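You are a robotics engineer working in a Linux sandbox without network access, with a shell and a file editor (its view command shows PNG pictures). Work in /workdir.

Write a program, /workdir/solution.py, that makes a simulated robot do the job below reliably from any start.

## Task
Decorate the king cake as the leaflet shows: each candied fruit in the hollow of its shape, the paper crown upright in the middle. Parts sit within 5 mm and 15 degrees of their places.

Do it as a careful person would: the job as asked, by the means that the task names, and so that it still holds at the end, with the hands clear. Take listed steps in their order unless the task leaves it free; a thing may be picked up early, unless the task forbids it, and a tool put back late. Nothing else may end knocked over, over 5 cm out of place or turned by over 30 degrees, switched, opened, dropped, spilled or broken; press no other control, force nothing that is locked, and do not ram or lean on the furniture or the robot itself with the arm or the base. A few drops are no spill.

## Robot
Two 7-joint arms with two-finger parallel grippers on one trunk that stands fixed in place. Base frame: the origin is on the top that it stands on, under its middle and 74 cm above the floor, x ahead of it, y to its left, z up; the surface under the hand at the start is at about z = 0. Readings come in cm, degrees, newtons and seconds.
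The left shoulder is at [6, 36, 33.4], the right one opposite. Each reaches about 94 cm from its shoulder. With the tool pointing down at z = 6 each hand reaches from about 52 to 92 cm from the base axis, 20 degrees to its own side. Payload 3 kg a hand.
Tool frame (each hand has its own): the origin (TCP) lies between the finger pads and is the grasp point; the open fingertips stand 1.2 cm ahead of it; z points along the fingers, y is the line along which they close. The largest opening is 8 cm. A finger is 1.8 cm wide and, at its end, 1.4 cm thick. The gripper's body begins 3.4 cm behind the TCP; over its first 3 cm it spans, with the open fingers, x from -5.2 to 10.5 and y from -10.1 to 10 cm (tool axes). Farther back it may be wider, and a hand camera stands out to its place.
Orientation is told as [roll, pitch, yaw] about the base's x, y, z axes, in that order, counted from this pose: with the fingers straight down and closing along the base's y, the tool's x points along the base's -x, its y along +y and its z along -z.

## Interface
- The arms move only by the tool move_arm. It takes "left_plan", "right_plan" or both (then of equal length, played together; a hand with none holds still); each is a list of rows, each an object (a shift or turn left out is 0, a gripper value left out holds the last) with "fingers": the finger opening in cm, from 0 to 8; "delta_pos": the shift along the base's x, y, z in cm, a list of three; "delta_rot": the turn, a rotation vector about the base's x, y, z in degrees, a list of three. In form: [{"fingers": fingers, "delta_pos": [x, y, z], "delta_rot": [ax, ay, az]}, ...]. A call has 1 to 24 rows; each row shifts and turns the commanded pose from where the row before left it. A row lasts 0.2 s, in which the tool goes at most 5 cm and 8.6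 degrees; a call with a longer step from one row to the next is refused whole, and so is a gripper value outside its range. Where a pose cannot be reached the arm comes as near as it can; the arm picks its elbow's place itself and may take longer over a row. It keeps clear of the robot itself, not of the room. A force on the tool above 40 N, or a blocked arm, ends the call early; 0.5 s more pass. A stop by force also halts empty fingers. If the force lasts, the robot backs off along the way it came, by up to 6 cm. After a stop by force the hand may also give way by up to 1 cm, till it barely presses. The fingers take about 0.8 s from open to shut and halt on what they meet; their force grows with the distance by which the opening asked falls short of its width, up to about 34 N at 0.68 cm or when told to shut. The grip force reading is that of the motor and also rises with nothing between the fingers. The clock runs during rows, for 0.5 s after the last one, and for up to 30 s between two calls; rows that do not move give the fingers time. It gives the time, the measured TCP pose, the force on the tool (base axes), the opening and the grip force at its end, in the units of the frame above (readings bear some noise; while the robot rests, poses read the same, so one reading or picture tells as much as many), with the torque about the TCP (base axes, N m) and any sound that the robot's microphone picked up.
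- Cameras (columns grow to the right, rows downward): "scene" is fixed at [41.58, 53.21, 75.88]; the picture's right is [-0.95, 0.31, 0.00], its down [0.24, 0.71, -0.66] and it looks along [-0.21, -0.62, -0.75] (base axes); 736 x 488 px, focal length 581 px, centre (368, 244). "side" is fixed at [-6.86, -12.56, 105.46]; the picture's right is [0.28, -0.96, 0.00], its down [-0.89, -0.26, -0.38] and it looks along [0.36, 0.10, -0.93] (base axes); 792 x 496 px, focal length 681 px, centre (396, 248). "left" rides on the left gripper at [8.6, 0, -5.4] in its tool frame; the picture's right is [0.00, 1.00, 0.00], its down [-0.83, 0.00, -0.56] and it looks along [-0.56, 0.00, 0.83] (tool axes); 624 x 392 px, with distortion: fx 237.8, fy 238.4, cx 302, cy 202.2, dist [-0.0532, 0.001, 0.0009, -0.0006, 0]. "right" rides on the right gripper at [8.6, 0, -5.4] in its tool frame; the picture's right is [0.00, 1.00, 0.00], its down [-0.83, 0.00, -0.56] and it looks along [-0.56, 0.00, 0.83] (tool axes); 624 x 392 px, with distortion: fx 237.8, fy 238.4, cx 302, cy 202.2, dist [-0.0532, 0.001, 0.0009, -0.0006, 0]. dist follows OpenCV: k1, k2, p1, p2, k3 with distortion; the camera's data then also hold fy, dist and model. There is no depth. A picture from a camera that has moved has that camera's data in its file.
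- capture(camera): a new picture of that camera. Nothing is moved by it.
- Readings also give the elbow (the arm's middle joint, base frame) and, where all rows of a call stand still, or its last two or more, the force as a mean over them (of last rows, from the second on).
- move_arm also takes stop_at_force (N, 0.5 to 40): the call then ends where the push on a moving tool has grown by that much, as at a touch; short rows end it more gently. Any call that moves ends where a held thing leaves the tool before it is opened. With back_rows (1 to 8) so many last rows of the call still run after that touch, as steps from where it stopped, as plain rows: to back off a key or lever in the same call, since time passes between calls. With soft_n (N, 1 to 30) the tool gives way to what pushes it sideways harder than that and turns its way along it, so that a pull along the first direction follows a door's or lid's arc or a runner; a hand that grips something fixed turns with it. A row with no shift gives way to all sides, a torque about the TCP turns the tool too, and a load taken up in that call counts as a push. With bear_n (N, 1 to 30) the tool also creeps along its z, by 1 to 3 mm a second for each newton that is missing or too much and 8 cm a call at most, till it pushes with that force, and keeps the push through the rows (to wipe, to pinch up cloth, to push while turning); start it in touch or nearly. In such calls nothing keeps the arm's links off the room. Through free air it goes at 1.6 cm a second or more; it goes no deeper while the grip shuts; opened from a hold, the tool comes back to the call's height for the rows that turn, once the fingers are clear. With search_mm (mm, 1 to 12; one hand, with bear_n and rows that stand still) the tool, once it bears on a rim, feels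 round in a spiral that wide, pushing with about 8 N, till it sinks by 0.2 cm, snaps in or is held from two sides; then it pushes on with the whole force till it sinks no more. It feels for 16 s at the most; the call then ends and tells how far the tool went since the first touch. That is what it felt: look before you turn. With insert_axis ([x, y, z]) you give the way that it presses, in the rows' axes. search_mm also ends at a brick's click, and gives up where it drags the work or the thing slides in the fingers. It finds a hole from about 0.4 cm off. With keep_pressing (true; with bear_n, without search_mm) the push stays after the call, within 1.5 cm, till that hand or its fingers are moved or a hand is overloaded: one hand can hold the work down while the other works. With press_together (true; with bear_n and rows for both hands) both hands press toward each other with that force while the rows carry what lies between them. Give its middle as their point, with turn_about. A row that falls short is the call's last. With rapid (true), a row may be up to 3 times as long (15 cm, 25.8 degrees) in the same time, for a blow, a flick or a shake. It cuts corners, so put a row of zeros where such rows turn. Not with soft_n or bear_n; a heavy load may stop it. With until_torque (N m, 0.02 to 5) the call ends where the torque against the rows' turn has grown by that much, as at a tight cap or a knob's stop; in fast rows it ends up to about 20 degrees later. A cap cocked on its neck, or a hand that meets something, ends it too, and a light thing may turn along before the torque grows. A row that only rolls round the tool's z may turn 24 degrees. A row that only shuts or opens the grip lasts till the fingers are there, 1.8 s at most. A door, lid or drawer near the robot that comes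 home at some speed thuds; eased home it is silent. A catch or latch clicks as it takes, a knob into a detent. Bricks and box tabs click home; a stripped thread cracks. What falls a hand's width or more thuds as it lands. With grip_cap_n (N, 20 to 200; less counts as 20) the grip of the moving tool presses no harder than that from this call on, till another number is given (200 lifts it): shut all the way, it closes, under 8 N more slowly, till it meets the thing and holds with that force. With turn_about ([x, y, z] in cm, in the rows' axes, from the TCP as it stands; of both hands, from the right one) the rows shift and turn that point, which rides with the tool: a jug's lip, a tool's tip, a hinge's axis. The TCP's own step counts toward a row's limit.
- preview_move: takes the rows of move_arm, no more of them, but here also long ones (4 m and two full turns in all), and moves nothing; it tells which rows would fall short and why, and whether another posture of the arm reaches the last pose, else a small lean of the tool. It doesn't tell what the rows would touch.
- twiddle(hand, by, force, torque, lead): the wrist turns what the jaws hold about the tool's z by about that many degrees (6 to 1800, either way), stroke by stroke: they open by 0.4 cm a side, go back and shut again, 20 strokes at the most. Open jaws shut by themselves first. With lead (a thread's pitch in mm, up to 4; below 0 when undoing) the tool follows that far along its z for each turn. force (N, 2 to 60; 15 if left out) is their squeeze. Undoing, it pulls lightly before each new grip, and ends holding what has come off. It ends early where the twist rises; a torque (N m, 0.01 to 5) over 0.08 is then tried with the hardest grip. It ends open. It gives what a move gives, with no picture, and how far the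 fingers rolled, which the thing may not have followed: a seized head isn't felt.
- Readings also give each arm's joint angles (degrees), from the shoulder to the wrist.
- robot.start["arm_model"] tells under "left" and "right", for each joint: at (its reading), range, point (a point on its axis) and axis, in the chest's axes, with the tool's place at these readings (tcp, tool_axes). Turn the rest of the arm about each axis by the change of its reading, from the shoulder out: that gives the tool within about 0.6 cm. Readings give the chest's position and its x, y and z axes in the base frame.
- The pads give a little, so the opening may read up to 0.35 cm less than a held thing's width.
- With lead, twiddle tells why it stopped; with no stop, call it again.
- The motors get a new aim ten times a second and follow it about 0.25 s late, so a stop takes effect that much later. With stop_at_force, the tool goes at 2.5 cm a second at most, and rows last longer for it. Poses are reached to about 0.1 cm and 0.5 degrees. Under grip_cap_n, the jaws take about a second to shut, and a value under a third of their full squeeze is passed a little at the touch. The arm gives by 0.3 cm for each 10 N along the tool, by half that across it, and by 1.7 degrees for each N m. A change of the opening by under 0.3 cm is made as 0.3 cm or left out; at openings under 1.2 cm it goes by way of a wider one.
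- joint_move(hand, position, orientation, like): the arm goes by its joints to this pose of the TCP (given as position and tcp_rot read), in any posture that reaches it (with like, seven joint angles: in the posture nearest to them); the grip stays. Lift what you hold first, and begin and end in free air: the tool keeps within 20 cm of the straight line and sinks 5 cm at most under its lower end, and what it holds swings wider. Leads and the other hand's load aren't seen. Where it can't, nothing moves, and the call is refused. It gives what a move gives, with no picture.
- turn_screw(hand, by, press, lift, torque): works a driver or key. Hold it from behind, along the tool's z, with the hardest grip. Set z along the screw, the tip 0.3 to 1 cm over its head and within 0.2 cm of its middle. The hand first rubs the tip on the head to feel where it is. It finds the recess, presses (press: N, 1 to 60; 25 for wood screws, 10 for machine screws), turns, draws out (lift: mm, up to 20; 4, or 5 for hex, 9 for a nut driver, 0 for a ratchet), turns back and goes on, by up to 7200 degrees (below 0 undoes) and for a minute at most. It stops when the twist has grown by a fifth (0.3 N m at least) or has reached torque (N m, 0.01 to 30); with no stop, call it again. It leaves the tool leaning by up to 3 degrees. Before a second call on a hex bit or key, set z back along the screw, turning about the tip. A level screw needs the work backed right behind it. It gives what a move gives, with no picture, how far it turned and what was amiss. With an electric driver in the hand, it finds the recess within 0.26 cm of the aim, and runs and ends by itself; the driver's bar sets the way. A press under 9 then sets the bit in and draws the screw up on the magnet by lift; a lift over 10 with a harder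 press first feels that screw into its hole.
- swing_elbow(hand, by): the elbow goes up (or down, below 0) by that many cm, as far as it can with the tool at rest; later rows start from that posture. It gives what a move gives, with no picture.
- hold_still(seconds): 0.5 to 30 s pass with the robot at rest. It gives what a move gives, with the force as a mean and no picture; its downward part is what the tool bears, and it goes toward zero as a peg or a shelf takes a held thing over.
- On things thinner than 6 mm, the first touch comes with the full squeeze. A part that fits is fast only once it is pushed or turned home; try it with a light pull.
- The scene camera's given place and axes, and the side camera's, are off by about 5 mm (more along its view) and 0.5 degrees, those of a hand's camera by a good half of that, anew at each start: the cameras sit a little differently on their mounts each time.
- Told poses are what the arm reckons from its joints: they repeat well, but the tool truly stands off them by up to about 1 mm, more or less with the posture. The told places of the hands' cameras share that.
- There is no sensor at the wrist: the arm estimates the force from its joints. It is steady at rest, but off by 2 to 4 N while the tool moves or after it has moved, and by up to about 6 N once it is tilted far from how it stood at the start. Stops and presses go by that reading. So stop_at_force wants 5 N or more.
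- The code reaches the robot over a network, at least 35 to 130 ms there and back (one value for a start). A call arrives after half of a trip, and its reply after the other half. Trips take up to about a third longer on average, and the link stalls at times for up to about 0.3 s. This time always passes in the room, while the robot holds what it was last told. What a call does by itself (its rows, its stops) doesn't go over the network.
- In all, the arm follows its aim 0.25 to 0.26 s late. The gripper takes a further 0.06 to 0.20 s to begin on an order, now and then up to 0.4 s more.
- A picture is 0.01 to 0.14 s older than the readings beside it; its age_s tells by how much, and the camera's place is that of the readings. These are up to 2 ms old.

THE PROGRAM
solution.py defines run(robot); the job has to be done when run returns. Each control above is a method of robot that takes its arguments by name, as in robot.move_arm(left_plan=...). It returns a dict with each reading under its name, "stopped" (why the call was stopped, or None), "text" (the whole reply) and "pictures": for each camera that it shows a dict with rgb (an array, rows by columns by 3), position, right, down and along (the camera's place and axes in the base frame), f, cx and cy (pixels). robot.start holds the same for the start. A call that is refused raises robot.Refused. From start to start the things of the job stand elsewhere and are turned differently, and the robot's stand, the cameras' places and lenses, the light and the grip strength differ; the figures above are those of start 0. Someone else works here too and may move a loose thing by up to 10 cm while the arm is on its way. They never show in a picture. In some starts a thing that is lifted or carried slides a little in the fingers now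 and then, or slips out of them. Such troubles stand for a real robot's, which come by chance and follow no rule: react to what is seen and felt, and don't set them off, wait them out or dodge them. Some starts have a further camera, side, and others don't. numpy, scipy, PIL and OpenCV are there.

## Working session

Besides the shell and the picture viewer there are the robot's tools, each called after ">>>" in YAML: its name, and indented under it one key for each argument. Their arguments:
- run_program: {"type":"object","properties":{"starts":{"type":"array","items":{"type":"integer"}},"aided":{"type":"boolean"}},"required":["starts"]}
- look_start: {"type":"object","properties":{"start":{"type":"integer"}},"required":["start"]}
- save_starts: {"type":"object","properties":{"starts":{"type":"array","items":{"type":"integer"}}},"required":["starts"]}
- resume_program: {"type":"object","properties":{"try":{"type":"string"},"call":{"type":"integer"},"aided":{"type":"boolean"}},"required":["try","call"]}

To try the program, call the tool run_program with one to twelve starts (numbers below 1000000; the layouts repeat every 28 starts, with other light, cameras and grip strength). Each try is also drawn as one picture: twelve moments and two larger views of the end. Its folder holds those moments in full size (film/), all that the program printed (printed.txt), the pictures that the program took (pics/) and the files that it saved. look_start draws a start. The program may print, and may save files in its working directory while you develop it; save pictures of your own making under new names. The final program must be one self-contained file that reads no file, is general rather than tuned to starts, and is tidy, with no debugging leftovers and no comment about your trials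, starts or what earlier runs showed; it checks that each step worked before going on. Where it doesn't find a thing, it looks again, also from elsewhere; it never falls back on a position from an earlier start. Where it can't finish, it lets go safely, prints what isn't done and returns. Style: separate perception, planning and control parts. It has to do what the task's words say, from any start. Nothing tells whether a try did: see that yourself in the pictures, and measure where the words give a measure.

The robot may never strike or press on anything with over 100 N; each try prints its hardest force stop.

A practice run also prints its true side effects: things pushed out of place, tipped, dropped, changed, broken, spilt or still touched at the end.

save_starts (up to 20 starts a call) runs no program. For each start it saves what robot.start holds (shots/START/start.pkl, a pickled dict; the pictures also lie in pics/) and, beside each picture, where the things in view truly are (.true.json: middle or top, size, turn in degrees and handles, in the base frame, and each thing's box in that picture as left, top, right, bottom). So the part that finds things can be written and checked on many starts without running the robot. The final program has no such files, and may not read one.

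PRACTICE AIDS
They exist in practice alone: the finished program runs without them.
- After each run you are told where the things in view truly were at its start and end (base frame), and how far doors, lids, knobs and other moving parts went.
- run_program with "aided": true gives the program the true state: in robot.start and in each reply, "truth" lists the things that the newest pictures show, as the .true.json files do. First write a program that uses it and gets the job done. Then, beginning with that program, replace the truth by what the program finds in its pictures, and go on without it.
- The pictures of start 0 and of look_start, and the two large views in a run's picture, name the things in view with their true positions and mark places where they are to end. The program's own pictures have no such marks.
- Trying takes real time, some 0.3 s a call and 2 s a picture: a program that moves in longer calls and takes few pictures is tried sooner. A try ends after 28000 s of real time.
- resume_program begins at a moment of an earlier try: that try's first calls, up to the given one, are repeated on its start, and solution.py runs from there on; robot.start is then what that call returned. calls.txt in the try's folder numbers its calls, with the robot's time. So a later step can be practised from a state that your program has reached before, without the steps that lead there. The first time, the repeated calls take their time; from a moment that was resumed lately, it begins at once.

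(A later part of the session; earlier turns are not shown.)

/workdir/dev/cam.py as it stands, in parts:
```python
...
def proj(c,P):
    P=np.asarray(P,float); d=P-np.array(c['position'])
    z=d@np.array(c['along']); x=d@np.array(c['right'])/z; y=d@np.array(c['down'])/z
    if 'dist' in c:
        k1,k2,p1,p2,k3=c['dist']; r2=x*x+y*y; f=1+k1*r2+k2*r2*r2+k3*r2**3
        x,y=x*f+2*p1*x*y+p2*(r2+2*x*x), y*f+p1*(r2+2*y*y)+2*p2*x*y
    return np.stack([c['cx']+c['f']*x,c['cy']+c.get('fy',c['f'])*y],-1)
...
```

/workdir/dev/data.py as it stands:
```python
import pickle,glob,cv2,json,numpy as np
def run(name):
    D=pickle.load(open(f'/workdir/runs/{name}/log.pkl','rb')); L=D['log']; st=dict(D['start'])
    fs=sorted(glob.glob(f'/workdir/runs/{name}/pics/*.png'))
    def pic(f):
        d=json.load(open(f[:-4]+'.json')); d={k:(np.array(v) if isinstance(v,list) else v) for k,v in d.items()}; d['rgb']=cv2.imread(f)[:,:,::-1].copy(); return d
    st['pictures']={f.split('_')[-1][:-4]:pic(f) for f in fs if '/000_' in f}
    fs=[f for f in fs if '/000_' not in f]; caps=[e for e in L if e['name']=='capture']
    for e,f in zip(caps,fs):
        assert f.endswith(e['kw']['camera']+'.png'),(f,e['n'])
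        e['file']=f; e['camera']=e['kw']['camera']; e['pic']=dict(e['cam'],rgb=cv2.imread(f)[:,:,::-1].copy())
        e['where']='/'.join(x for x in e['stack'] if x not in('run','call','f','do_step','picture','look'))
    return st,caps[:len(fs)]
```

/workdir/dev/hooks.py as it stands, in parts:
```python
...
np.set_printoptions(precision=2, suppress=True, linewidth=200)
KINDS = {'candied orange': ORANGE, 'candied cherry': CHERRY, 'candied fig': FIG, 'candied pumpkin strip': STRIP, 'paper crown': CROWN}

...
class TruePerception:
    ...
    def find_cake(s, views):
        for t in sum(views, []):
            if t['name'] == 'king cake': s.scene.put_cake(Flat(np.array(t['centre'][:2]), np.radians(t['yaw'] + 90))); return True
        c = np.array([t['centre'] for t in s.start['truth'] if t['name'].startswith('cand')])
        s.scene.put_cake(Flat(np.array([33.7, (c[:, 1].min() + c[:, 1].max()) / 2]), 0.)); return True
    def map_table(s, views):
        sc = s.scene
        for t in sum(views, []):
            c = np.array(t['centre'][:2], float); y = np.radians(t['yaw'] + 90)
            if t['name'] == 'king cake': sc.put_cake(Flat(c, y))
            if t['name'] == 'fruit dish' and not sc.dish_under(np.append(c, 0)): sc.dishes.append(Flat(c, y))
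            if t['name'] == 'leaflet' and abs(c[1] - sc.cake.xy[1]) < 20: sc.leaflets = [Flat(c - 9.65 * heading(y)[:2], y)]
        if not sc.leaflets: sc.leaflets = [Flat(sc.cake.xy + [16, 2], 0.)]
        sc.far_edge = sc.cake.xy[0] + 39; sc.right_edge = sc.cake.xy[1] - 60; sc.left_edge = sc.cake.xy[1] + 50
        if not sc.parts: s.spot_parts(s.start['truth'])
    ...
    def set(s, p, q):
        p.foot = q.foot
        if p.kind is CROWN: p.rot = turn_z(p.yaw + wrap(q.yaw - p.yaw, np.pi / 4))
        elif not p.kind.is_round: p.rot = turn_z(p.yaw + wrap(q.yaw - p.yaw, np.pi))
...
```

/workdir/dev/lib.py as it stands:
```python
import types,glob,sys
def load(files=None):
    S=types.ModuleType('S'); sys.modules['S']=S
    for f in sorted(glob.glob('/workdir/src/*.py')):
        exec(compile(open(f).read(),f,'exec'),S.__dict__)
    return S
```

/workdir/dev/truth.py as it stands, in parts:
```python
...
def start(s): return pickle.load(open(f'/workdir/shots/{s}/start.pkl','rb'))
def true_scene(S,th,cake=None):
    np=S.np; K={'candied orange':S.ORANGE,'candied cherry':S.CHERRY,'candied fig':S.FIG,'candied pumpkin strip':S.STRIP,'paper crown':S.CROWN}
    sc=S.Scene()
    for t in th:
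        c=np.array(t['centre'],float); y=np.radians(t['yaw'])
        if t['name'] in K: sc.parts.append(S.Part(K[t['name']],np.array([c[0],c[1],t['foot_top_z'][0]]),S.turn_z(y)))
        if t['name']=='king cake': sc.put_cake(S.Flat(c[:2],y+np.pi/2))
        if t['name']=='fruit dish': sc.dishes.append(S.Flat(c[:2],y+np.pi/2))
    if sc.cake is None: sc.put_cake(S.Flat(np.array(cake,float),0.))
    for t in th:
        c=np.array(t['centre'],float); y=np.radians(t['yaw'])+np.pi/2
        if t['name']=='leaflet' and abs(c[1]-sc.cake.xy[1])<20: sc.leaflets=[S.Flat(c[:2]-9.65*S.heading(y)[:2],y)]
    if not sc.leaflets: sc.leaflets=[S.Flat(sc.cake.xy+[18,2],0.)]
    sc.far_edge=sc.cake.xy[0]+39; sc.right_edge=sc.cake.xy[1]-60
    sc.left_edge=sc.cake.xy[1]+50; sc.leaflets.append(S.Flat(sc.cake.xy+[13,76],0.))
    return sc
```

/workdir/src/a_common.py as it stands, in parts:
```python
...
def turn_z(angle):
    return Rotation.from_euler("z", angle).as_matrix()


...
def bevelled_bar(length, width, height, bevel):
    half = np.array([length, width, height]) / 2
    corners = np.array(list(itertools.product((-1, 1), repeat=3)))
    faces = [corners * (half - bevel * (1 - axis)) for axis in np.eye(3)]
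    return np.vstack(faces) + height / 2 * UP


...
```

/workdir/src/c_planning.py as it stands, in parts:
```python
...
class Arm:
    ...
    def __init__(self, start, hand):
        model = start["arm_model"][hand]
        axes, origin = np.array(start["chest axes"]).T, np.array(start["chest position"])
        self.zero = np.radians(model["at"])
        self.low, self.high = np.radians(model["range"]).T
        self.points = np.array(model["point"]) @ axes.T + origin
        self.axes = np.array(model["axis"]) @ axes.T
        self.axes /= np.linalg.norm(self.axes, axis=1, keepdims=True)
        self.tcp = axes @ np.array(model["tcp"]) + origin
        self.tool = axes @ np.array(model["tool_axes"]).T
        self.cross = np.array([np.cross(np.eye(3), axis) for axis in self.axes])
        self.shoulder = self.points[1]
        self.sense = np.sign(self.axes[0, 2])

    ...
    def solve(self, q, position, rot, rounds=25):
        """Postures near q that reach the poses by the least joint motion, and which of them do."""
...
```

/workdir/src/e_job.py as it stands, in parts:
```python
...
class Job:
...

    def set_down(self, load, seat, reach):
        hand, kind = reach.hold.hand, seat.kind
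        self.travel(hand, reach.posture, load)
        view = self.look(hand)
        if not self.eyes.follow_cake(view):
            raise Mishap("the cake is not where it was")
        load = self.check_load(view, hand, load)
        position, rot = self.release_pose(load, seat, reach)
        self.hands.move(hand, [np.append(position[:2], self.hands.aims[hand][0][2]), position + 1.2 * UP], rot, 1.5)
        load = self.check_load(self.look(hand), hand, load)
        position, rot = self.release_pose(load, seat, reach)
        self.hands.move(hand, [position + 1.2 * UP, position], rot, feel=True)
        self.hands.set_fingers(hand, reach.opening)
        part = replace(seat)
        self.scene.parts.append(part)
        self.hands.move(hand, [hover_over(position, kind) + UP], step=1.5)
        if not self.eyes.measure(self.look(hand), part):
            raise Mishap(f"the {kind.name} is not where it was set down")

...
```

View /workdir/dev/t.png

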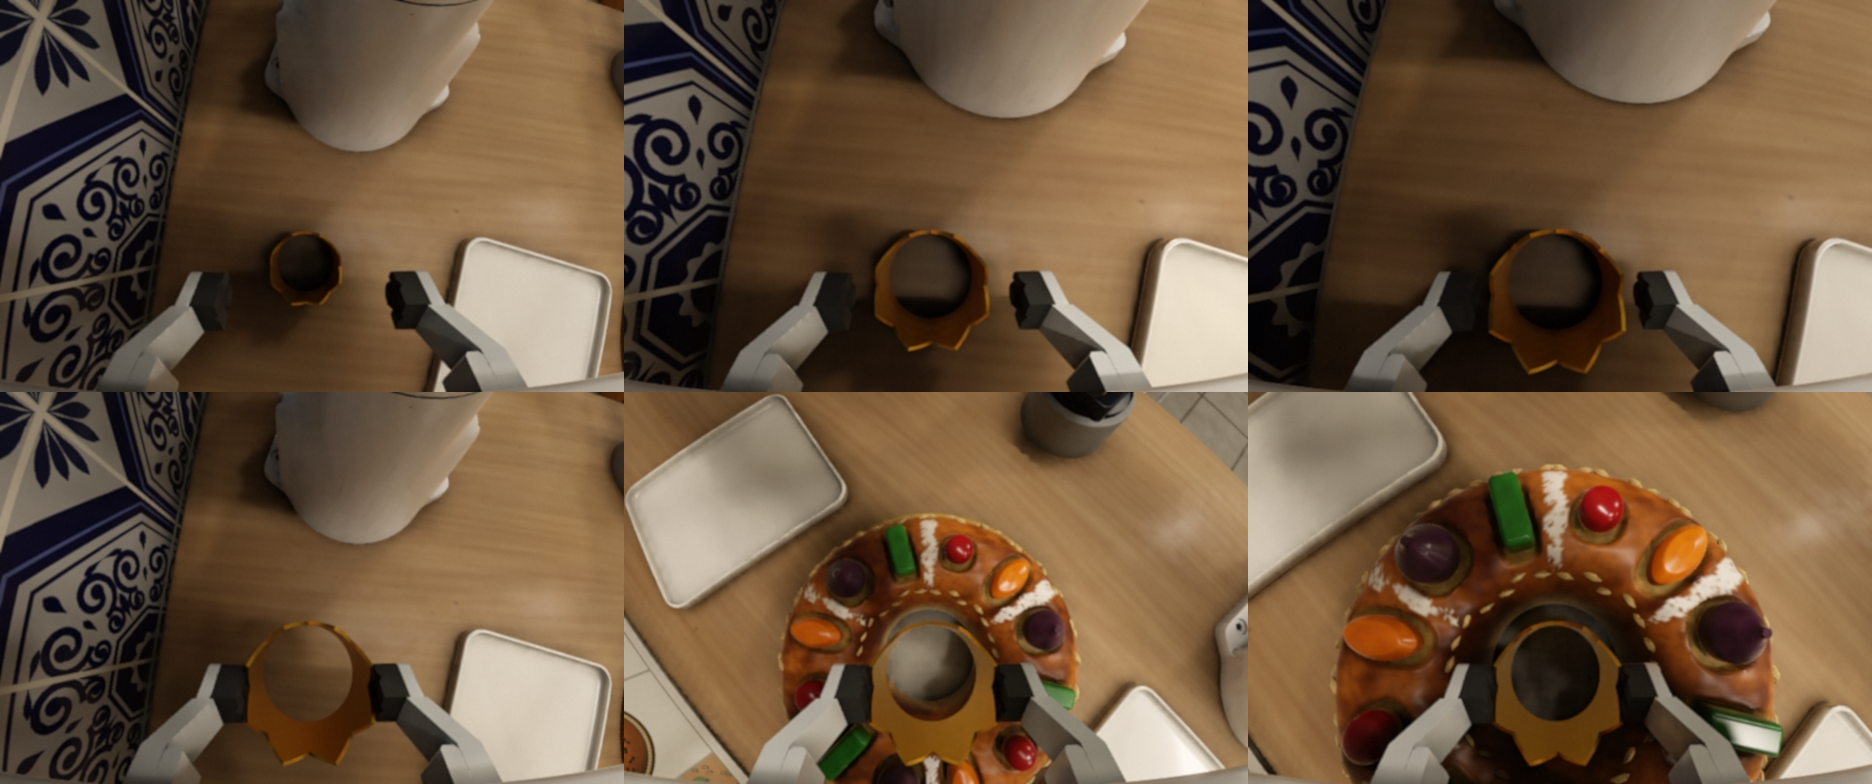

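View /workdir/dev/z.png

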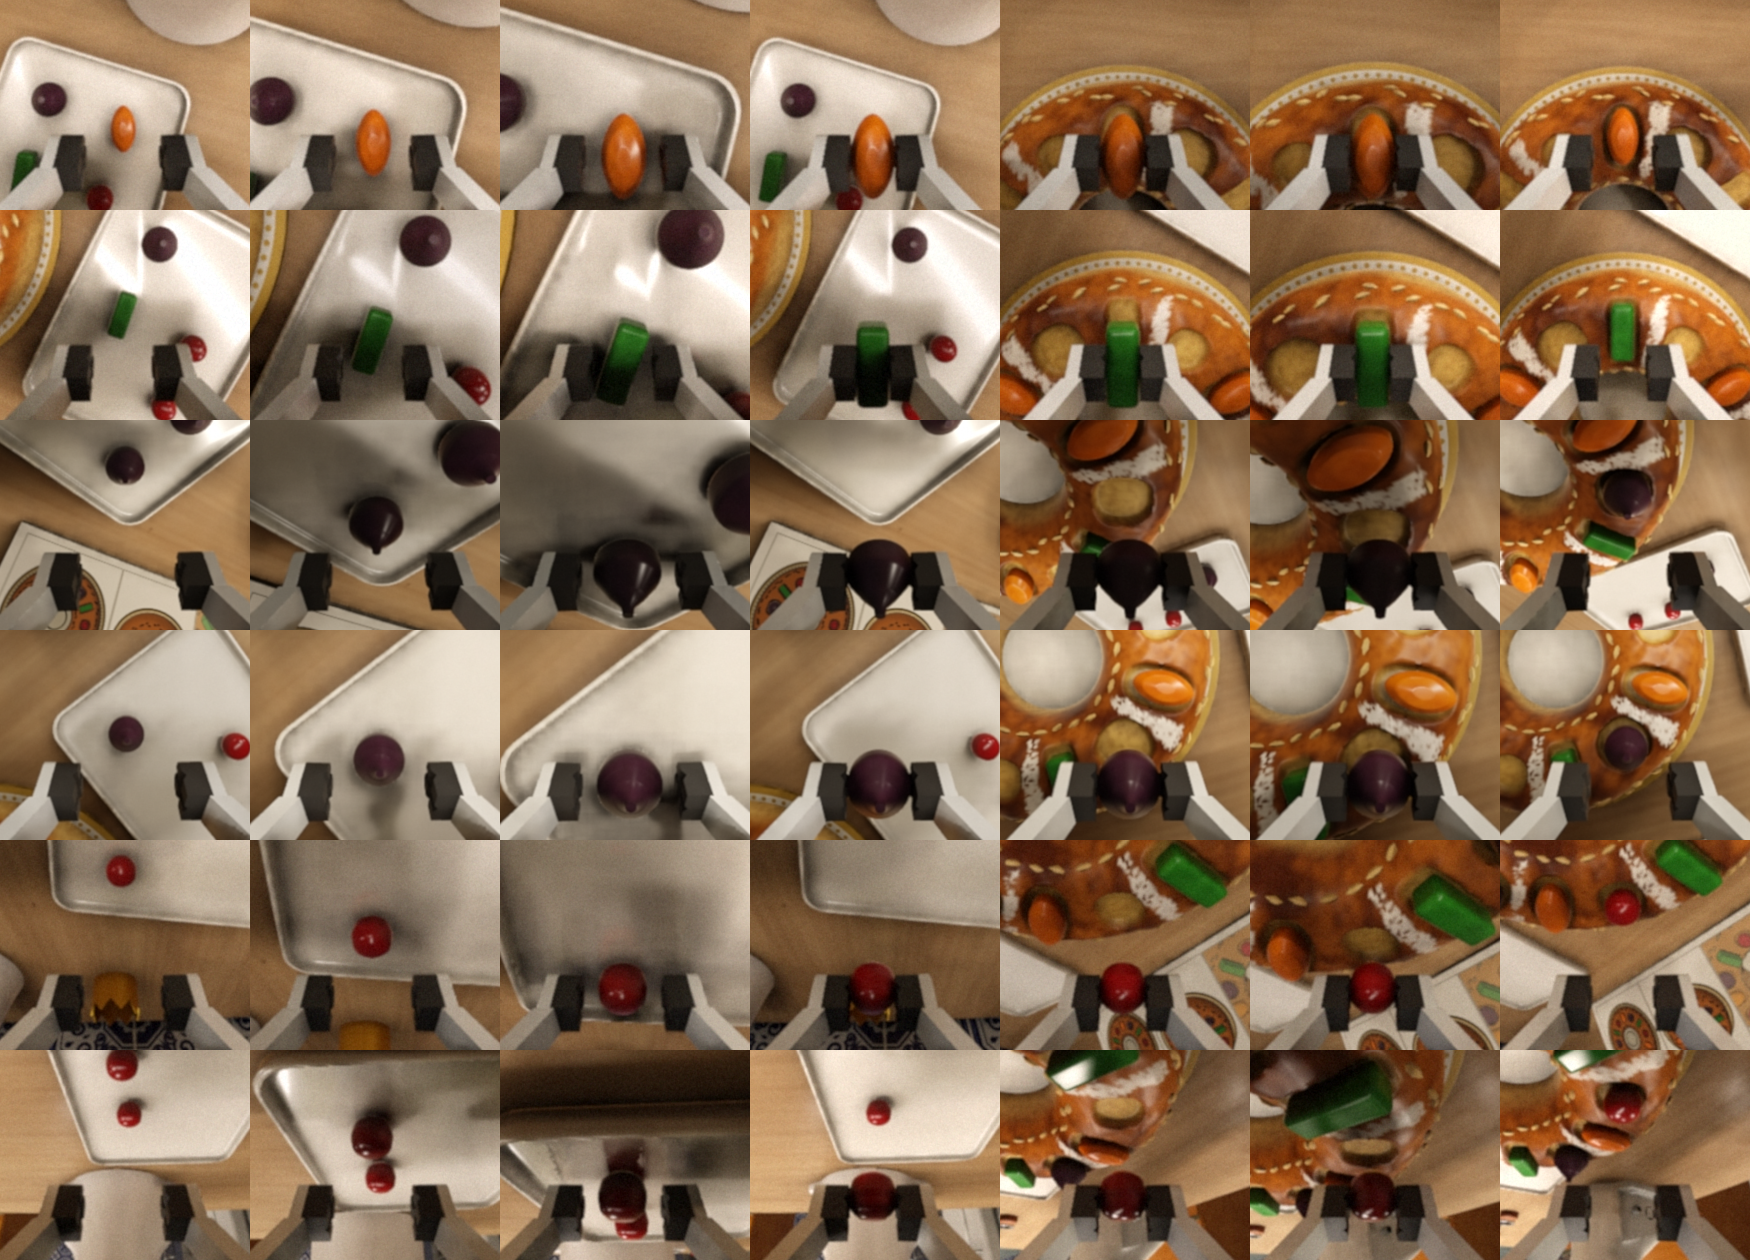

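```bash
cd /workdir && cat > dev/dbg1.py <<'EOF'
import sys,glob,json; sys.path.insert(0,'dev')
import data,cam,truth,cv2,numpy as np
np.set_printoptions(precision=2,suppress=True,linewidth=200)
import collections
pts=collections.defaultdict(list)
def add(pic,things,cake,tag):
    rgb=cv2.GaussianBlur(pic['rgb'].astype(np.float32),(0,0),0.8)
    def at(P):
        uv=cam.proj(pic,np.array(P,float)); 
        if (np.array(P)-pic['position'])@pic['along']<3: return None
        x,y=np.round(uv).astype(int)
        if 3<x<rgb.shape[1]-3 and 3<y<(265 if 'dist' in pic else rgb.shape[0]-3): return rgb[y,x]
    for t in things:
        c=np.array(t['centre'],float); n=t['name']
        if n.startswith('cand'):
            if 'dist' not in pic or np.linalg.norm(c-pic['position'])<45:
              for d in ([0,0,0],[.3,0,0],[0,.3,0],[-.3,0,0],[0,-.3,0]):
                v=at(c+d)
                if v is not None: pts[n].append(v)
        if n=='fruit dish':
            y=np.radians(t['yaw']+90); R=np.array([[np.cos(y),-np.sin(y),0],[np.sin(y),np.cos(y),0],[0,0,1]])
            for d in ([9,0,0],[-9,0,0],[0,6.8,0],[0,-6.8,0]):
                v=at(c+R@d)
                if v is not None: pts['dish'].append(v)
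        if n=='king cake':
            for k in range(12):
                a=np.radians(30*k); v=at([c[0]+8.4*np.cos(a),c[1]+8.4*np.sin(a),5.1])
                if v is not None and not any(u['name'].startswith('cand') and u['centre'][2]>3 for u in things): pts['hollow'].append(v)
                a+=np.radians(15); v=at([c[0]+9.4*np.cos(a),c[1]+9.4*np.sin(a),5.4])
                if v is not None: pts['crust'].append(v)
            for d in ([-17,8],[-17,-8],[12,14],[12,-14]):
                v=at([c[0]+d[0],c[1]+d[1],0])
                if v is not None: pts['wood'].append(v)
for r in ['013_start0','013_start1','013_start9','013_start18']:
    st,C=data.run(r)
    for c in C: add(c['pic'],c['truth'],None,r)
for s in range(28):
    st=truth.start(s)
    for k,p in st['pictures'].items():
        add(p,json.load(open(f'shots/{s}/pics/000_{k}.true.json'))['things'],None,s)
col={'candied orange':(0,140,255),'candied cherry':(0,0,255),'candied fig':(200,0,160),'candied pumpkin strip':(0,170,0),'dish':(130,130,130),'hollow':(0,210,210),'crust':(0,0,0),'wood':(255,100,0)}
im=np.full((900,1800,3),255,np.uint8)
for n in ['crust','wood','dish','hollow']+list(col)[:4]:
    v=np.array(pts[n]); l=np.log(v+6); u=l[:,0]-l[:,1]; w=l[:,1]-l[:,2]
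    print(n,len(v),'u',np.percentile(u,[5,25,50,75,95]),'v',np.percentile(w,[5,25,50,75,95]),'max',np.percentile(v.max(1),[5,50,95]))
    for a,b in zip(u,w): cv2.circle(im,(int(300+a*220),int(680-b*220)),1,col[n],-1)
    h=cv2.cvtColor(v[None]/255,cv2.COLOR_RGB2HSV)[0]
    for a,b,_ in h: cv2.circle(im,(int(1000+((a+70)%360)*3.6),int(860-b*800)),1,col[n],-1)
for g in np.arange(-1,2.6,.5): cv2.line(im,(int(300+g*220),0),(int(300+g*220),899),(220,220,220)); cv2.line(im,(0,int(680-g*220)),(950,int(680-g*220)),(220,220,220))
for g in range(-60,150,20): cv2.line(im,(int(1000+(g+70)*3.6),0),(int(1000+(g+70)*3.6),899),(220,220,220)); cv2.putText(im,str(g),(int(1000+(g+70)*3.6),890),0,.4,(0,0,0))
cv2.imwrite('dev/t.png',im)
EOF
python3 dev/dbg1.py
```

```text
crust 1540 u [0.04 0.1  0.4  0.61 0.79] v [0.06 0.13 0.44 0.8  1.11] max [ 78.61 173.88 246.86]
wood 582 u [0.18 0.23 0.27 0.3  0.38] v [0.29 0.37 0.41 0.44 0.54] max [112.19 162.62 208.91]
dish 1221 u [0.   0.03 0.06 0.08 0.15] v [0.03 0.07 0.1  0.13 0.2 ] max [124.31 198.36 252.8 ]
hollow 771 u [0.12 0.17 0.21 0.26 0.35] v [0.37 0.52 0.61 0.69 0.82] max [147.89 198.56 245.09]
candied orange 2375 u [0.21 0.44 0.57 0.71 0.89] v [0.23 0.68 1.08 1.46 1.79] max [114.14 199.07 249.46]
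candied cherry 2479 u [0.07 0.76 1.18 1.5  1.81] v [0.   0.06 0.09 0.14 0.21] max [ 81.5  142.09 219.05]
candied fig 2710 u [0.08 0.36 0.5  0.58 0.68] v [-0.21 -0.13 -0.08 -0.01  0.1 ] max [ 28.07  61.11 166.09]
candied pumpkin strip 2688 u [-0.86 -0.74 -0.6  -0.37  0.01] v [0.16 0.71 0.96 1.16 1.34] max [ 41.45  99.85 181.95]
```

View /workdir/dev/t.png

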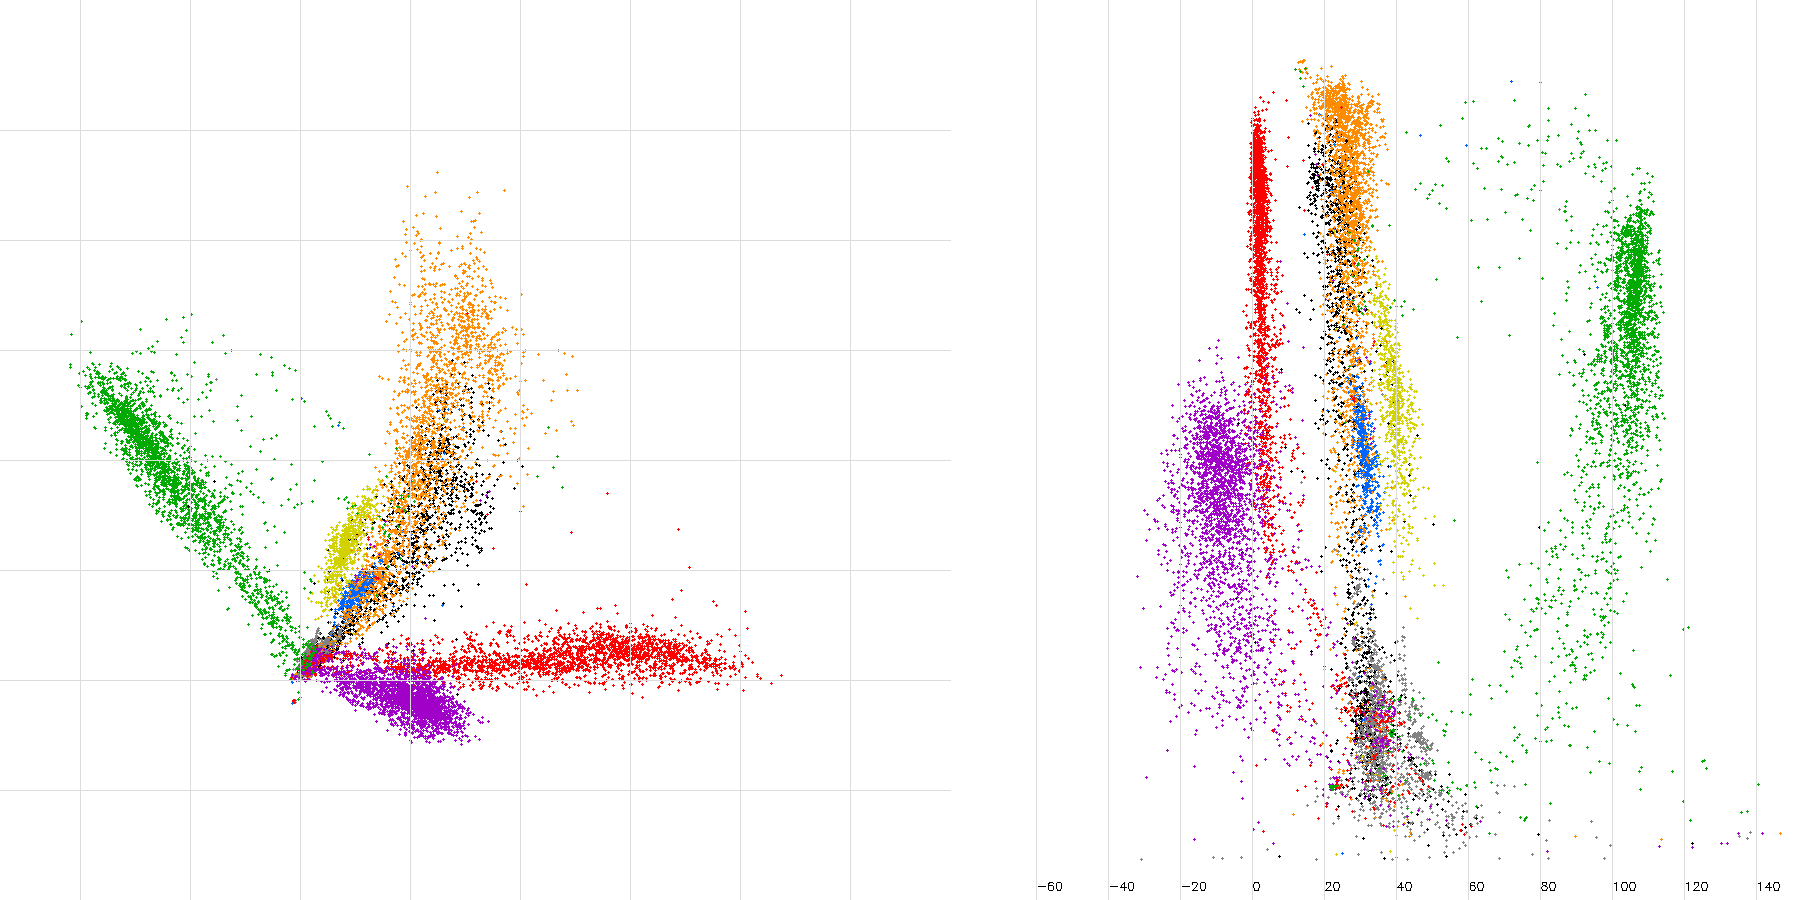

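```bash
cd /workdir && cat > dev/shape.py <<'EOF'
# offline: fit hollow rims + hand-eye against truth, then fruit profiles
import sys,pickle; sys.path.insert(0,'dev')
import data,cv2,numpy as np
from scipy.optimize import least_squares
from scipy.spatial.transform import Rotation as Ro
np.set_printoptions(precision=3,suppress=True,linewidth=200)
RUNS=['013_start0','013_start1','013_start9','013_start18']
def proj(c,P,corr):
    A=np.column_stack([c['right'],c['down'],c['along']]); d=(P-c['position'])@A
    d=(d-corr[:3])@Ro.from_rotvec(corr[3:]).as_matrix()
    x,y=d[...,0]/d[...,2],d[...,1]/d[...,2]; k1,k2,p1,p2,k3=c['dist']; r2=x*x+y*y; f=1+k1*r2+k2*r2*r2
    x,y=x*f+2*p1*x*y+p2*(r2+2*x*x), y*f+p1*(r2+2*y*y)+2*p2*x*y
    return np.stack([c['cx']+c['f']*x,c['cy']+c['fy']*y],-1)
def samp(im,uv):
    uv=uv.astype(np.float32); return cv2.remap(im,uv[...,0],uv[...,1],cv2.INTER_LINEAR)
T=np.linspace(0,2*np.pi,32,endpoint=False)
def rims(sh,cake):
    out=[]
    for k in range(12):
        L,W,e=sh[3*(k%4):3*(k%4)+3]; z0,k1,k2,r0=sh[12:16]
        c,s=np.cos(T),np.sin(T); rr=(np.abs(c)**e+np.abs(s)**e)**(-1/e)
        x,y=r0+L/2*rr*c,W/2*rr*s; d=np.hypot(x,y)-8.4; a=np.radians(30*k)
        out.append(np.stack([cake[0]+x*np.cos(a)-y*np.sin(a),cake[1]+x*np.sin(a)+y*np.cos(a),z0+k1*d-k2*d*d],-1))
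    return np.array(out)
if __name__=='__main__':
    V=[]
    for ri,r in enumerate(RUNS):
        st,C=data.run(r); cake=[t for c in C for t in c['truth'] if t['name']=='king cake'][0]['centre']
        for c in C[:30]:
            if 'circle' in c['where']:
                l=cv2.GaussianBlur(np.log(c['pic']['rgb'].astype(np.float32)+12),(0,0),0.7)
                V.append((2*ri+(c['camera']=='right'),c['pic'],cake,l))
    sh=np.array([4.5,2.0,6, 3.35,3.35,2, 4.5,2.55,2.5, 2.75,2.75,2, 5.55,0,0.08,8.4]); x=np.append(sh,np.zeros(48))
    for reach in (5,4,3,2,2):
        obs=[]
        for ci,pic,cake,l in V:
            p=proj(pic,rims(x[:16],cake),x[16+6*ci:22+6*ci]); t=np.roll(p,-1,1)-np.roll(p,1,1); n=np.stack([-t[...,1],t[...,0]],-1); n/=np.linalg.norm(n,axis=-1,keepdims=True)
            n*=np.sign(np.sum(n*(p-p.mean(1,keepdims=True)),-1,keepdims=True)); p=p.reshape(-1,2); n=n.reshape(-1,2)
            d=np.arange(-reach,reach+.01,.25); u=l[...,0]-l[...,1]
            e=samp(u,p[:,None]+(d[None,:,None]+1)*n[:,None])-samp(u,p[:,None]+(d[None,:,None]-1)*n[:,None])
            b=e.argmax(1); w=(e.max(1)>0.08)*(b>0)*(b<len(d)-1)*(p[:,1]<268); obs.append((p+d[b][:,None]*n,n,w))
        def res(x): return np.concatenate([np.sum((proj(pic,rims(x[:16],cake),x[16+6*ci:22+6*ci]).reshape(-1,2)-q)*n,1)*w for (ci,pic,cake,l),(q,n,w) in zip(V,obs)]+[x[16:]/np.tile([.3,.3,.3,.005,.005,.005],8)])
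        s=least_squares(res,x,loss='soft_l1',f_scale=.5,max_nfev=15); x=s.x; print(x[:16],np.std(s.fun),np.mean([o[2].mean() for o in obs]))
    print(x[16:].reshape(8,6)*[1,1,1,57.3,57.3,57.3]); pickle.dump(x,open('dev/shape.pkl','wb'))
    ims=[]
    for ci,pic,cake,l in (V[2],V[5],V[10],V[23]):
        im=cv2.resize(pic['rgb'][20:330,150:460,::-1],None,fx=3,fy=3,interpolation=cv2.INTER_CUBIC)
        for q in proj(pic,rims(x[:16],cake),x[16+6*ci:22+6*ci]).reshape(-1,2): cv2.circle(im,tuple(np.int32(np.round((q-[150,20]+.5)*3-.5))),1,(255,0,0),-1)
        ims.append(im)
    cv2.imwrite('dev/t.png',np.hstack([ims[0],ims[3]]))
EOF
OMP_NUM_THREADS=1 python3 dev/shape.py
```

```text
[ 4.624  1.853  5.18   3.412  3.109  2.304  4.539  2.397  2.216  2.659  2.38   2.2    5.139 -0.017  0.055  8.167] 1.023264605680002 0.7650824652777777
[ 4.815  1.893  4.576  3.389  3.222  2.309  4.714  2.444  2.186  2.602  2.5    2.307  5.062 -0.029  0.037  8.188] 0.8497410172206048 0.9080946180555555
[ 4.828  1.898  4.756  3.38   3.249  2.289  4.733  2.455  2.171  2.598  2.511  2.335  5.059 -0.03   0.035  8.206] 0.73148864717348 0.8997395833333334
[ 4.83   1.897  4.675  3.356  3.252  2.288  4.754  2.462  2.12   2.583  2.511  2.345  5.059 -0.027  0.034  8.199] 0.5846532703319477 0.8695746527777777
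[ 4.834  1.897  4.657  3.351  3.252  2.305  4.763  2.464  2.114  2.582  2.51   2.354  5.057 -0.029  0.034  8.201] 0.5756682024828277 0.8670789930555555
[[-0.199  0.007  0.41  -0.027  0.062 -0.08 ]
 [-0.055 -0.137 -0.469  0.114  0.436 -0.456]
 [ 0.17  -0.607 -0.478 -0.391 -0.481  0.013]
 [-0.42  -0.051 -0.316 -0.129  0.58   0.039]
 [ 0.336 -0.046 -0.139 -0.071  0.3   -0.168]
 [ 0.049 -0.12  -0.177  0.275  0.127  0.303]
 [-0.076 -0.293 -0.233 -0.178  0.093  0.189]
 [-0.313 -0.085  0.093 -0.281  0.231  0.387]]/workdir/dev/shape.py:21: RuntimeWarning: divide by zero encountered in power
  c,s=np.cos(T),np.sin(T); rr=(np.abs(c)**e+np.abs(s)**e)**(-1/e)
/workdir/dev/shape.py:22: RuntimeWarning: invalid value encountered in multiply
  x,y=r0+L/2*rr*c,W/2*rr*s; d=np.hypot(x,y)-8.4; a=np.radians(30*k)
/workdir/dev/shape.py:23: RuntimeWarning: invalid value encountered in multiply
  out.append(np.stack([cake[0]+x*np.cos(a)-y*np.sin(a),cake[1]+x*np.sin(a)+y*np.cos(a),z0+k1*d-k2*d*d],-1))
/workdir/dev/shape.py:23: RuntimeWarning: invalid value encountered in subtract
  out.append(np.stack([cake[0]+x*np.cos(a)-y*np.sin(a),cake[1]+x*np.sin(a)+y*np.cos(a),z0+k1*d-k2*d*d],-1))
```

View /workdir/dev/t.png

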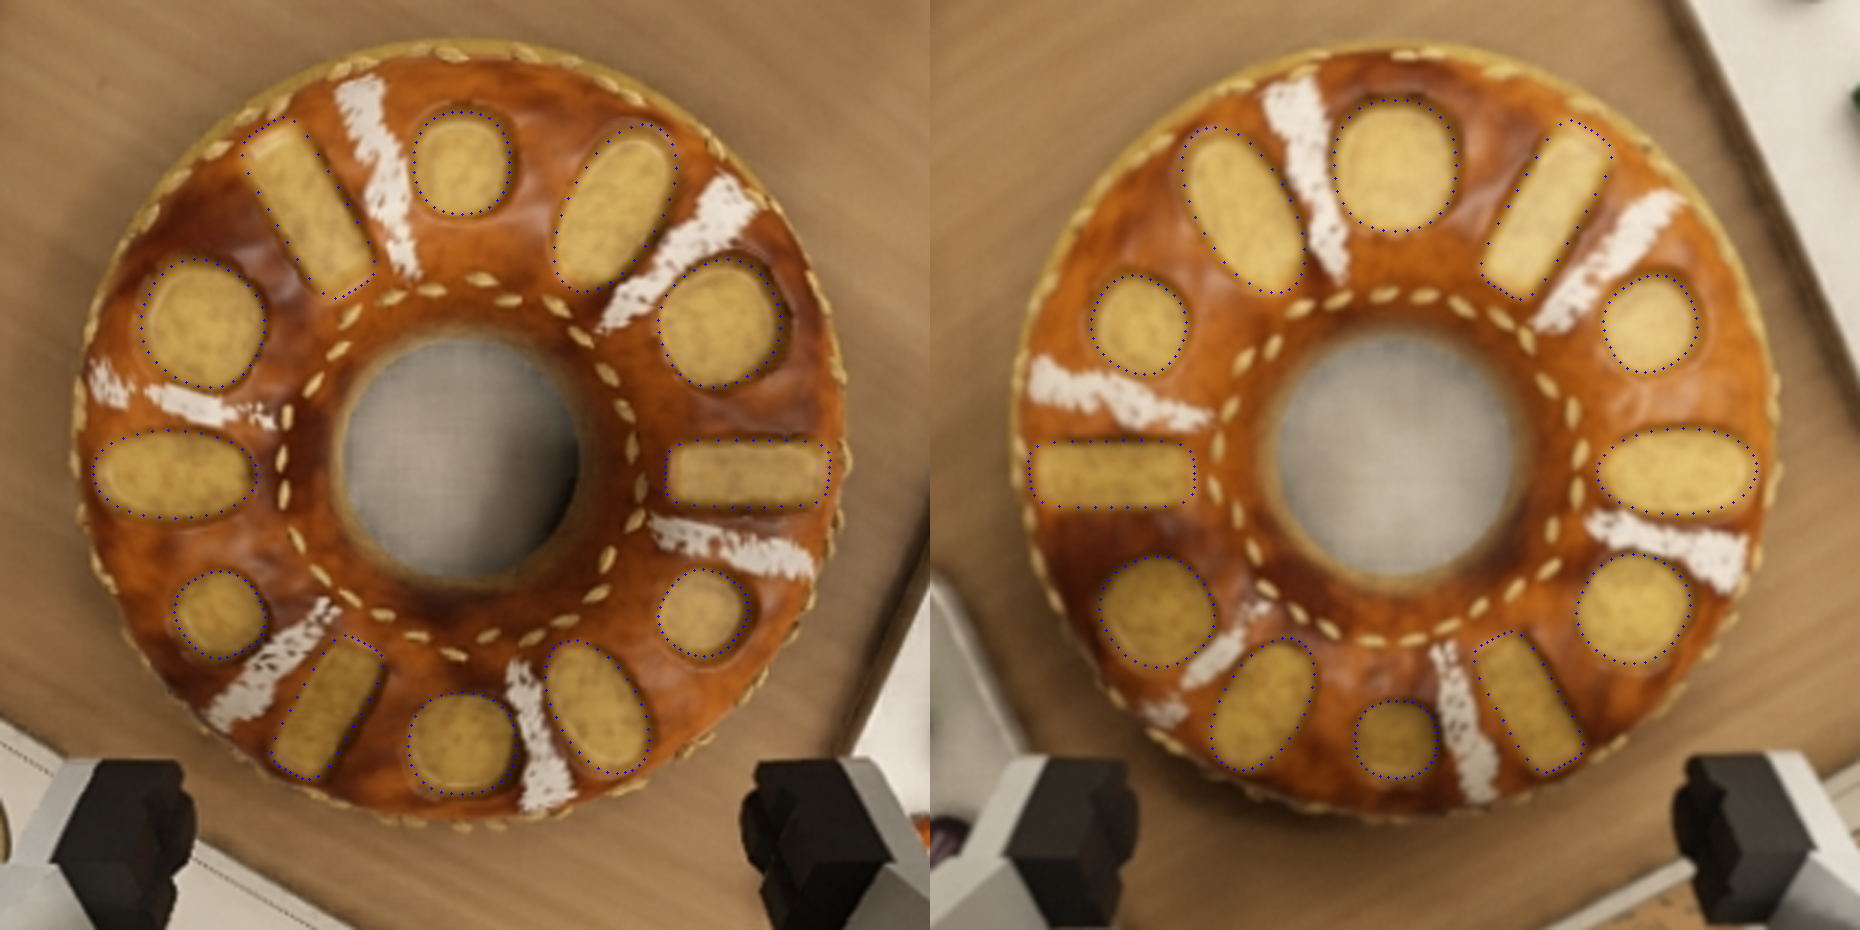

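```bash
cd /workdir && cat > dev/shape2.py <<'EOF'
import sys,pickle; sys.path.insert(0,'dev')
from shape import *
from scipy.sparse import lil_matrix
import lib; S=lib.load()
x0=pickle.load(open('dev/shape.pkl','rb'))
NAMES=['candied orange','candied cherry','candied fig','candied pumpkin strip']
ZO=np.array([0,.25,.55,.9,1.25,1.5]); ZC=np.array([0,.25,.6,.95,1.3,1.65,1.87]); ZF=np.array([0,.3,.7,1.1,1.5,1.9,2.3,2.8])
def ring(a,b,z,e=2):
    c,s=np.cos(T),np.sin(T); rr=(np.abs(c)**e+np.abs(s)**e)**(-1/e); return np.stack([a*rr*c,b*rr*s,z+0*c],-1)
def outline(k,f):
    if k==0: return np.vstack([ring(a,b,z,f[12]) for a,b,z in zip(f[0:6],f[6:12],ZO)])
    if k==1: return np.vstack([ring(a,a,z) for a,z in zip(f[13:20],ZC)])
    if k==2: return np.vstack([ring(a,a,z) for a,z in zip(f[20:28],ZF)])
    return S.bevelled_bar(*f[28:32])
f0=np.array([1.2,1.7,1.85,1.7,1.3,.7, .6,.9,1,.9,.6,.2, 1.8, .5,.85,1.05,1.1,1,.7,.2, .7,1.15,1.4,1.35,1.1,.7,.3,.1, 3.7,1.4,1.45,.15])
V=[]
for ri,r in enumerate(RUNS):
    st,C=data.run(r); cake=[t for c in C for t in c['truth'] if t['name']=='king cake'][0]['centre']; filled=set()
    for i,c in enumerate(C[2:75]):
        if c['camera'] not in('left','right'): continue
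        for t in c['truth']:
            if t['name'] in NAMES and 4<t['centre'][2]<6.4 and abs(np.hypot(*(np.array(t['centre'][:2])-cake[:2]))-8.3)<.6: filled.add(int(round(np.degrees(np.arctan2(t['centre'][1]-cake[1],t['centre'][0]-cake[0]))/30))%12)
        l=cv2.GaussianBlur(np.log(c['pic']['rgb'].astype(np.float32)+12),(0,0),0.7)
        fr=[t for t in c['truth'] if t['name'] in NAMES and t['centre'][2]<2 and t['tilt']<3 and np.linalg.norm(t['centre']-c['pic']['position'])<30] if c['where'].endswith(('sight','pick_up')) else []
        hol=[k for k in range(12) if k not in filled] if ('circle' in c['where'] or c['where'].endswith('set_down')) else []
        V.append(dict(ci=2*ri+(c['camera']=='right'),pic=c['pic'],cake=cake,l=l,fr=fr,hol=hol,name=r+' '+str(c['n'])))
NS=48; x=np.concatenate([x0[:16],f0,x0[16:]])
def place(t,P):
    z=t['foot_top_z'][0]; return P@S.turn_z(np.radians(t['yaw'])).T+[t['centre'][0],t['centre'][1],0.42]
D=np.stack([np.cos(T),np.sin(T)],-1)
def inside(p,m=8): return (p[...,0]>m)&(p[...,0]<624-m)&(p[...,1]>m)&((p[...,1]<262))
def edges(e,d,thr): b=e.argmax(1); return d[b],(e.max(1)>thr)*(b>0)*(b<len(d)-1)
for reach in (4,3,2,2):
    d=np.arange(-reach,reach+.01,.25)
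    for v in V:
        corr=x[NS+6*v['ci']:][:6]; l=v['l']; pic=v['pic']; v['ho']=None; v['fo']=[]
        if v['hol']:
            P=rims(x[:16],v['cake'])[v['hol']]; p=proj(pic,P,corr); t=np.roll(p,-1,1)-np.roll(p,1,1); n=np.stack([-t[...,1],t[...,0]],-1); n/=np.linalg.norm(n,axis=-1,keepdims=True)
            n*=np.sign(np.sum(n*(p-p.mean(1,keepdims=True)),-1,keepdims=True)); p=p.reshape(-1,2); n=n.reshape(-1,2); u=l[...,0]-l[...,1]
            ray=P.reshape(-1,3)-pic['position']; steep=-ray[:,2]/np.linalg.norm(ray,axis=1)>0.6
            o,w=edges(samp(u,p[:,None]+(d[None,:,None]+1)*n[:,None])-samp(u,p[:,None]+(d[None,:,None]-1)*n[:,None]),d,.08)
            v['ho']=(p+o[:,None]*n,n,w*inside(p)*steep*((p[:,1]<235)|(abs(p[:,0]-302)>40)))
        for t in v['fr']:
            k=NAMES.index(t['name']); px=proj(pic,place(t,outline(k,x[16:NS])),corr)
            if not inside(px).all(): continue
            h=cv2.convexHull(px.astype(np.float32))[:,0]; h=np.vstack([h,h[:1]]); run=np.append(0,np.cumsum(np.linalg.norm(np.diff(h,axis=0),axis=1))); s=(np.arange(32)+.5)/32*run[-1]
            p=np.stack([np.interp(s,run,h[:,0]),np.interp(s,run,h[:,1])],-1); tt=np.diff(h,axis=0)[np.searchsorted(run,s)-1]; n=np.stack([tt[:,1],-tt[:,0]],-1); n/=np.linalg.norm(n,axis=1,keepdims=True); n*=np.sign(np.sum(n*(p-p.mean(0)),1,keepdims=True))
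            g=samp(l,p[:,None]+(d[None,:,None]+1)*n[:,None])-samp(l,p[:,None]+(d[None,:,None]-1)*n[:,None]); g=g-0.5*g.mean(-1,keepdims=True)
            o,w=edges(np.linalg.norm(g,axis=-1),d,.2); v['fo'].append((k,t,p+o[:,None]*n,n,w))
    def one(v,x,R,O):
        corr=x[NS+6*v['ci']:][:6]; out=[np.zeros(0)]
        if v['ho']: q,n,w=v['ho']; out.append((np.sum((proj(v['pic'],R[v['hol']].reshape(-1,3)+[*v['cake'][:2],0],corr)-q)*n,1))[w>0]*.6)
        for k,t,q,n,w in v['fo']: out.append(((proj(v['pic'],place(t,O[k]),corr)@n.T).max(0)-np.sum(q*n,1))[w>0])
        return np.concatenate(out)
    def res(x,only=None):
        R=rims(x[:16],[0,0]); O=[outline(k,x[16:NS]) for k in range(4)]
        return [one(v,x,R,O) for v in V]
    for it in range(2):
        r=res(x); ci=np.concatenate([np.full(len(a),v['ci']) for a,v in zip(r,V)]); r=np.concatenate(r); J=np.zeros((len(r),len(x)))
        for j in range(NS):
            y=x.copy(); y[j]+=.02; J[:,j]=(np.concatenate(res(y))-r)/.02
        for j in range(6):
            y=x.copy(); y[NS+j::6]+=1e-3; g=(np.concatenate(res(y))-r)/1e-3; J[np.arange(len(r)),NS+6*ci+j]=g
        w=1/np.sqrt(1+(r/.8)**2); pr=np.concatenate([np.full(16,1.),np.full(32,400.),np.tile([3,3,3,1e4,1e4,1e4],8)]); c=np.concatenate([x[:16],f0,np.zeros(48)])
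        x=x-np.linalg.solve(J.T@(J*w[:,None])+np.diag(pr),J.T@(w*r)+pr*(x-c))
    print(len(r),np.median(abs(r)),x[:16],flush=True)
f=x[16:NS]; print('orange',ZO,f[:6],f[6:12],f[12]); print('cherry',ZC,f[13:20]); print('fig',ZF,f[20:28]); print('strip',f[28:])
print(x[NS:].reshape(8,6)*[1,1,1,57.3,57.3,57.3]); pickle.dump(x,open('dev/shape2.pkl','wb'))
EOF
time OMP_NUM_THREADS=1 python3 dev/shape2.py
```

```text
19867 0.4089983922428548 [ 4.817  1.916  4.649  3.359  3.306  2.272  4.727  2.482  2.147  2.589  2.56   2.393  5.132 -0.012  0.035  8.206]
19814 0.36615824243399964 [ 4.822  1.915  4.702  3.341  3.312  2.315  4.726  2.488  2.121  2.611  2.579  2.384  5.159 -0.011  0.039  8.206]
18787 0.3113116958030815 [ 4.826  1.911  4.687  3.323  3.296  2.35   4.748  2.492  2.083  2.611  2.571  2.409  5.159 -0.011  0.04   8.207]
18791 0.3039953655852005 [ 4.829  1.912  4.622  3.315  3.292  2.362  4.75   2.491  2.082  2.611  2.568  2.41   5.159 -0.011  0.04   8.207]
orange [0.   0.25 0.55 0.9  1.25 1.5 ] [1.202 1.778 1.808 1.716 1.356 0.709] [0.619 0.926 0.961 0.897 0.677 0.258] 1.774795772253072
cherry [0.   0.25 0.6  0.95 1.3  1.65 1.87] [0.6   0.804 0.977 0.973 0.969 0.76  0.21 ]
fig [0.  0.3 0.7 1.1 1.5 1.9 2.3 2.8] [0.7   1.275 1.341 1.379 1.1   0.7   0.3   0.047]
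strip [3.565 1.345 1.36  0.163]
[[-0.249 -0.107  0.315 -0.277  0.169  0.095]
 [ 0.012 -0.213 -0.575 -0.121  0.324 -0.385]
 [ 0.068 -0.637 -0.575 -0.498 -0.258  0.225]
 [-0.178 -0.028 -0.369 -0.092  0.058 -0.042]
 [ 0.313 -0.058 -0.23  -0.12   0.294 -0.114]
 [-0.002 -0.196 -0.234  0.067  0.22   0.333]
 [-0.051 -0.261 -0.328 -0.158  0.065  0.145]
 [-0.233 -0.104 -0.008 -0.358  0.082  0.31 ]]
real	0m14.135s
user	0m13.563s
sys	0m0.556s
```

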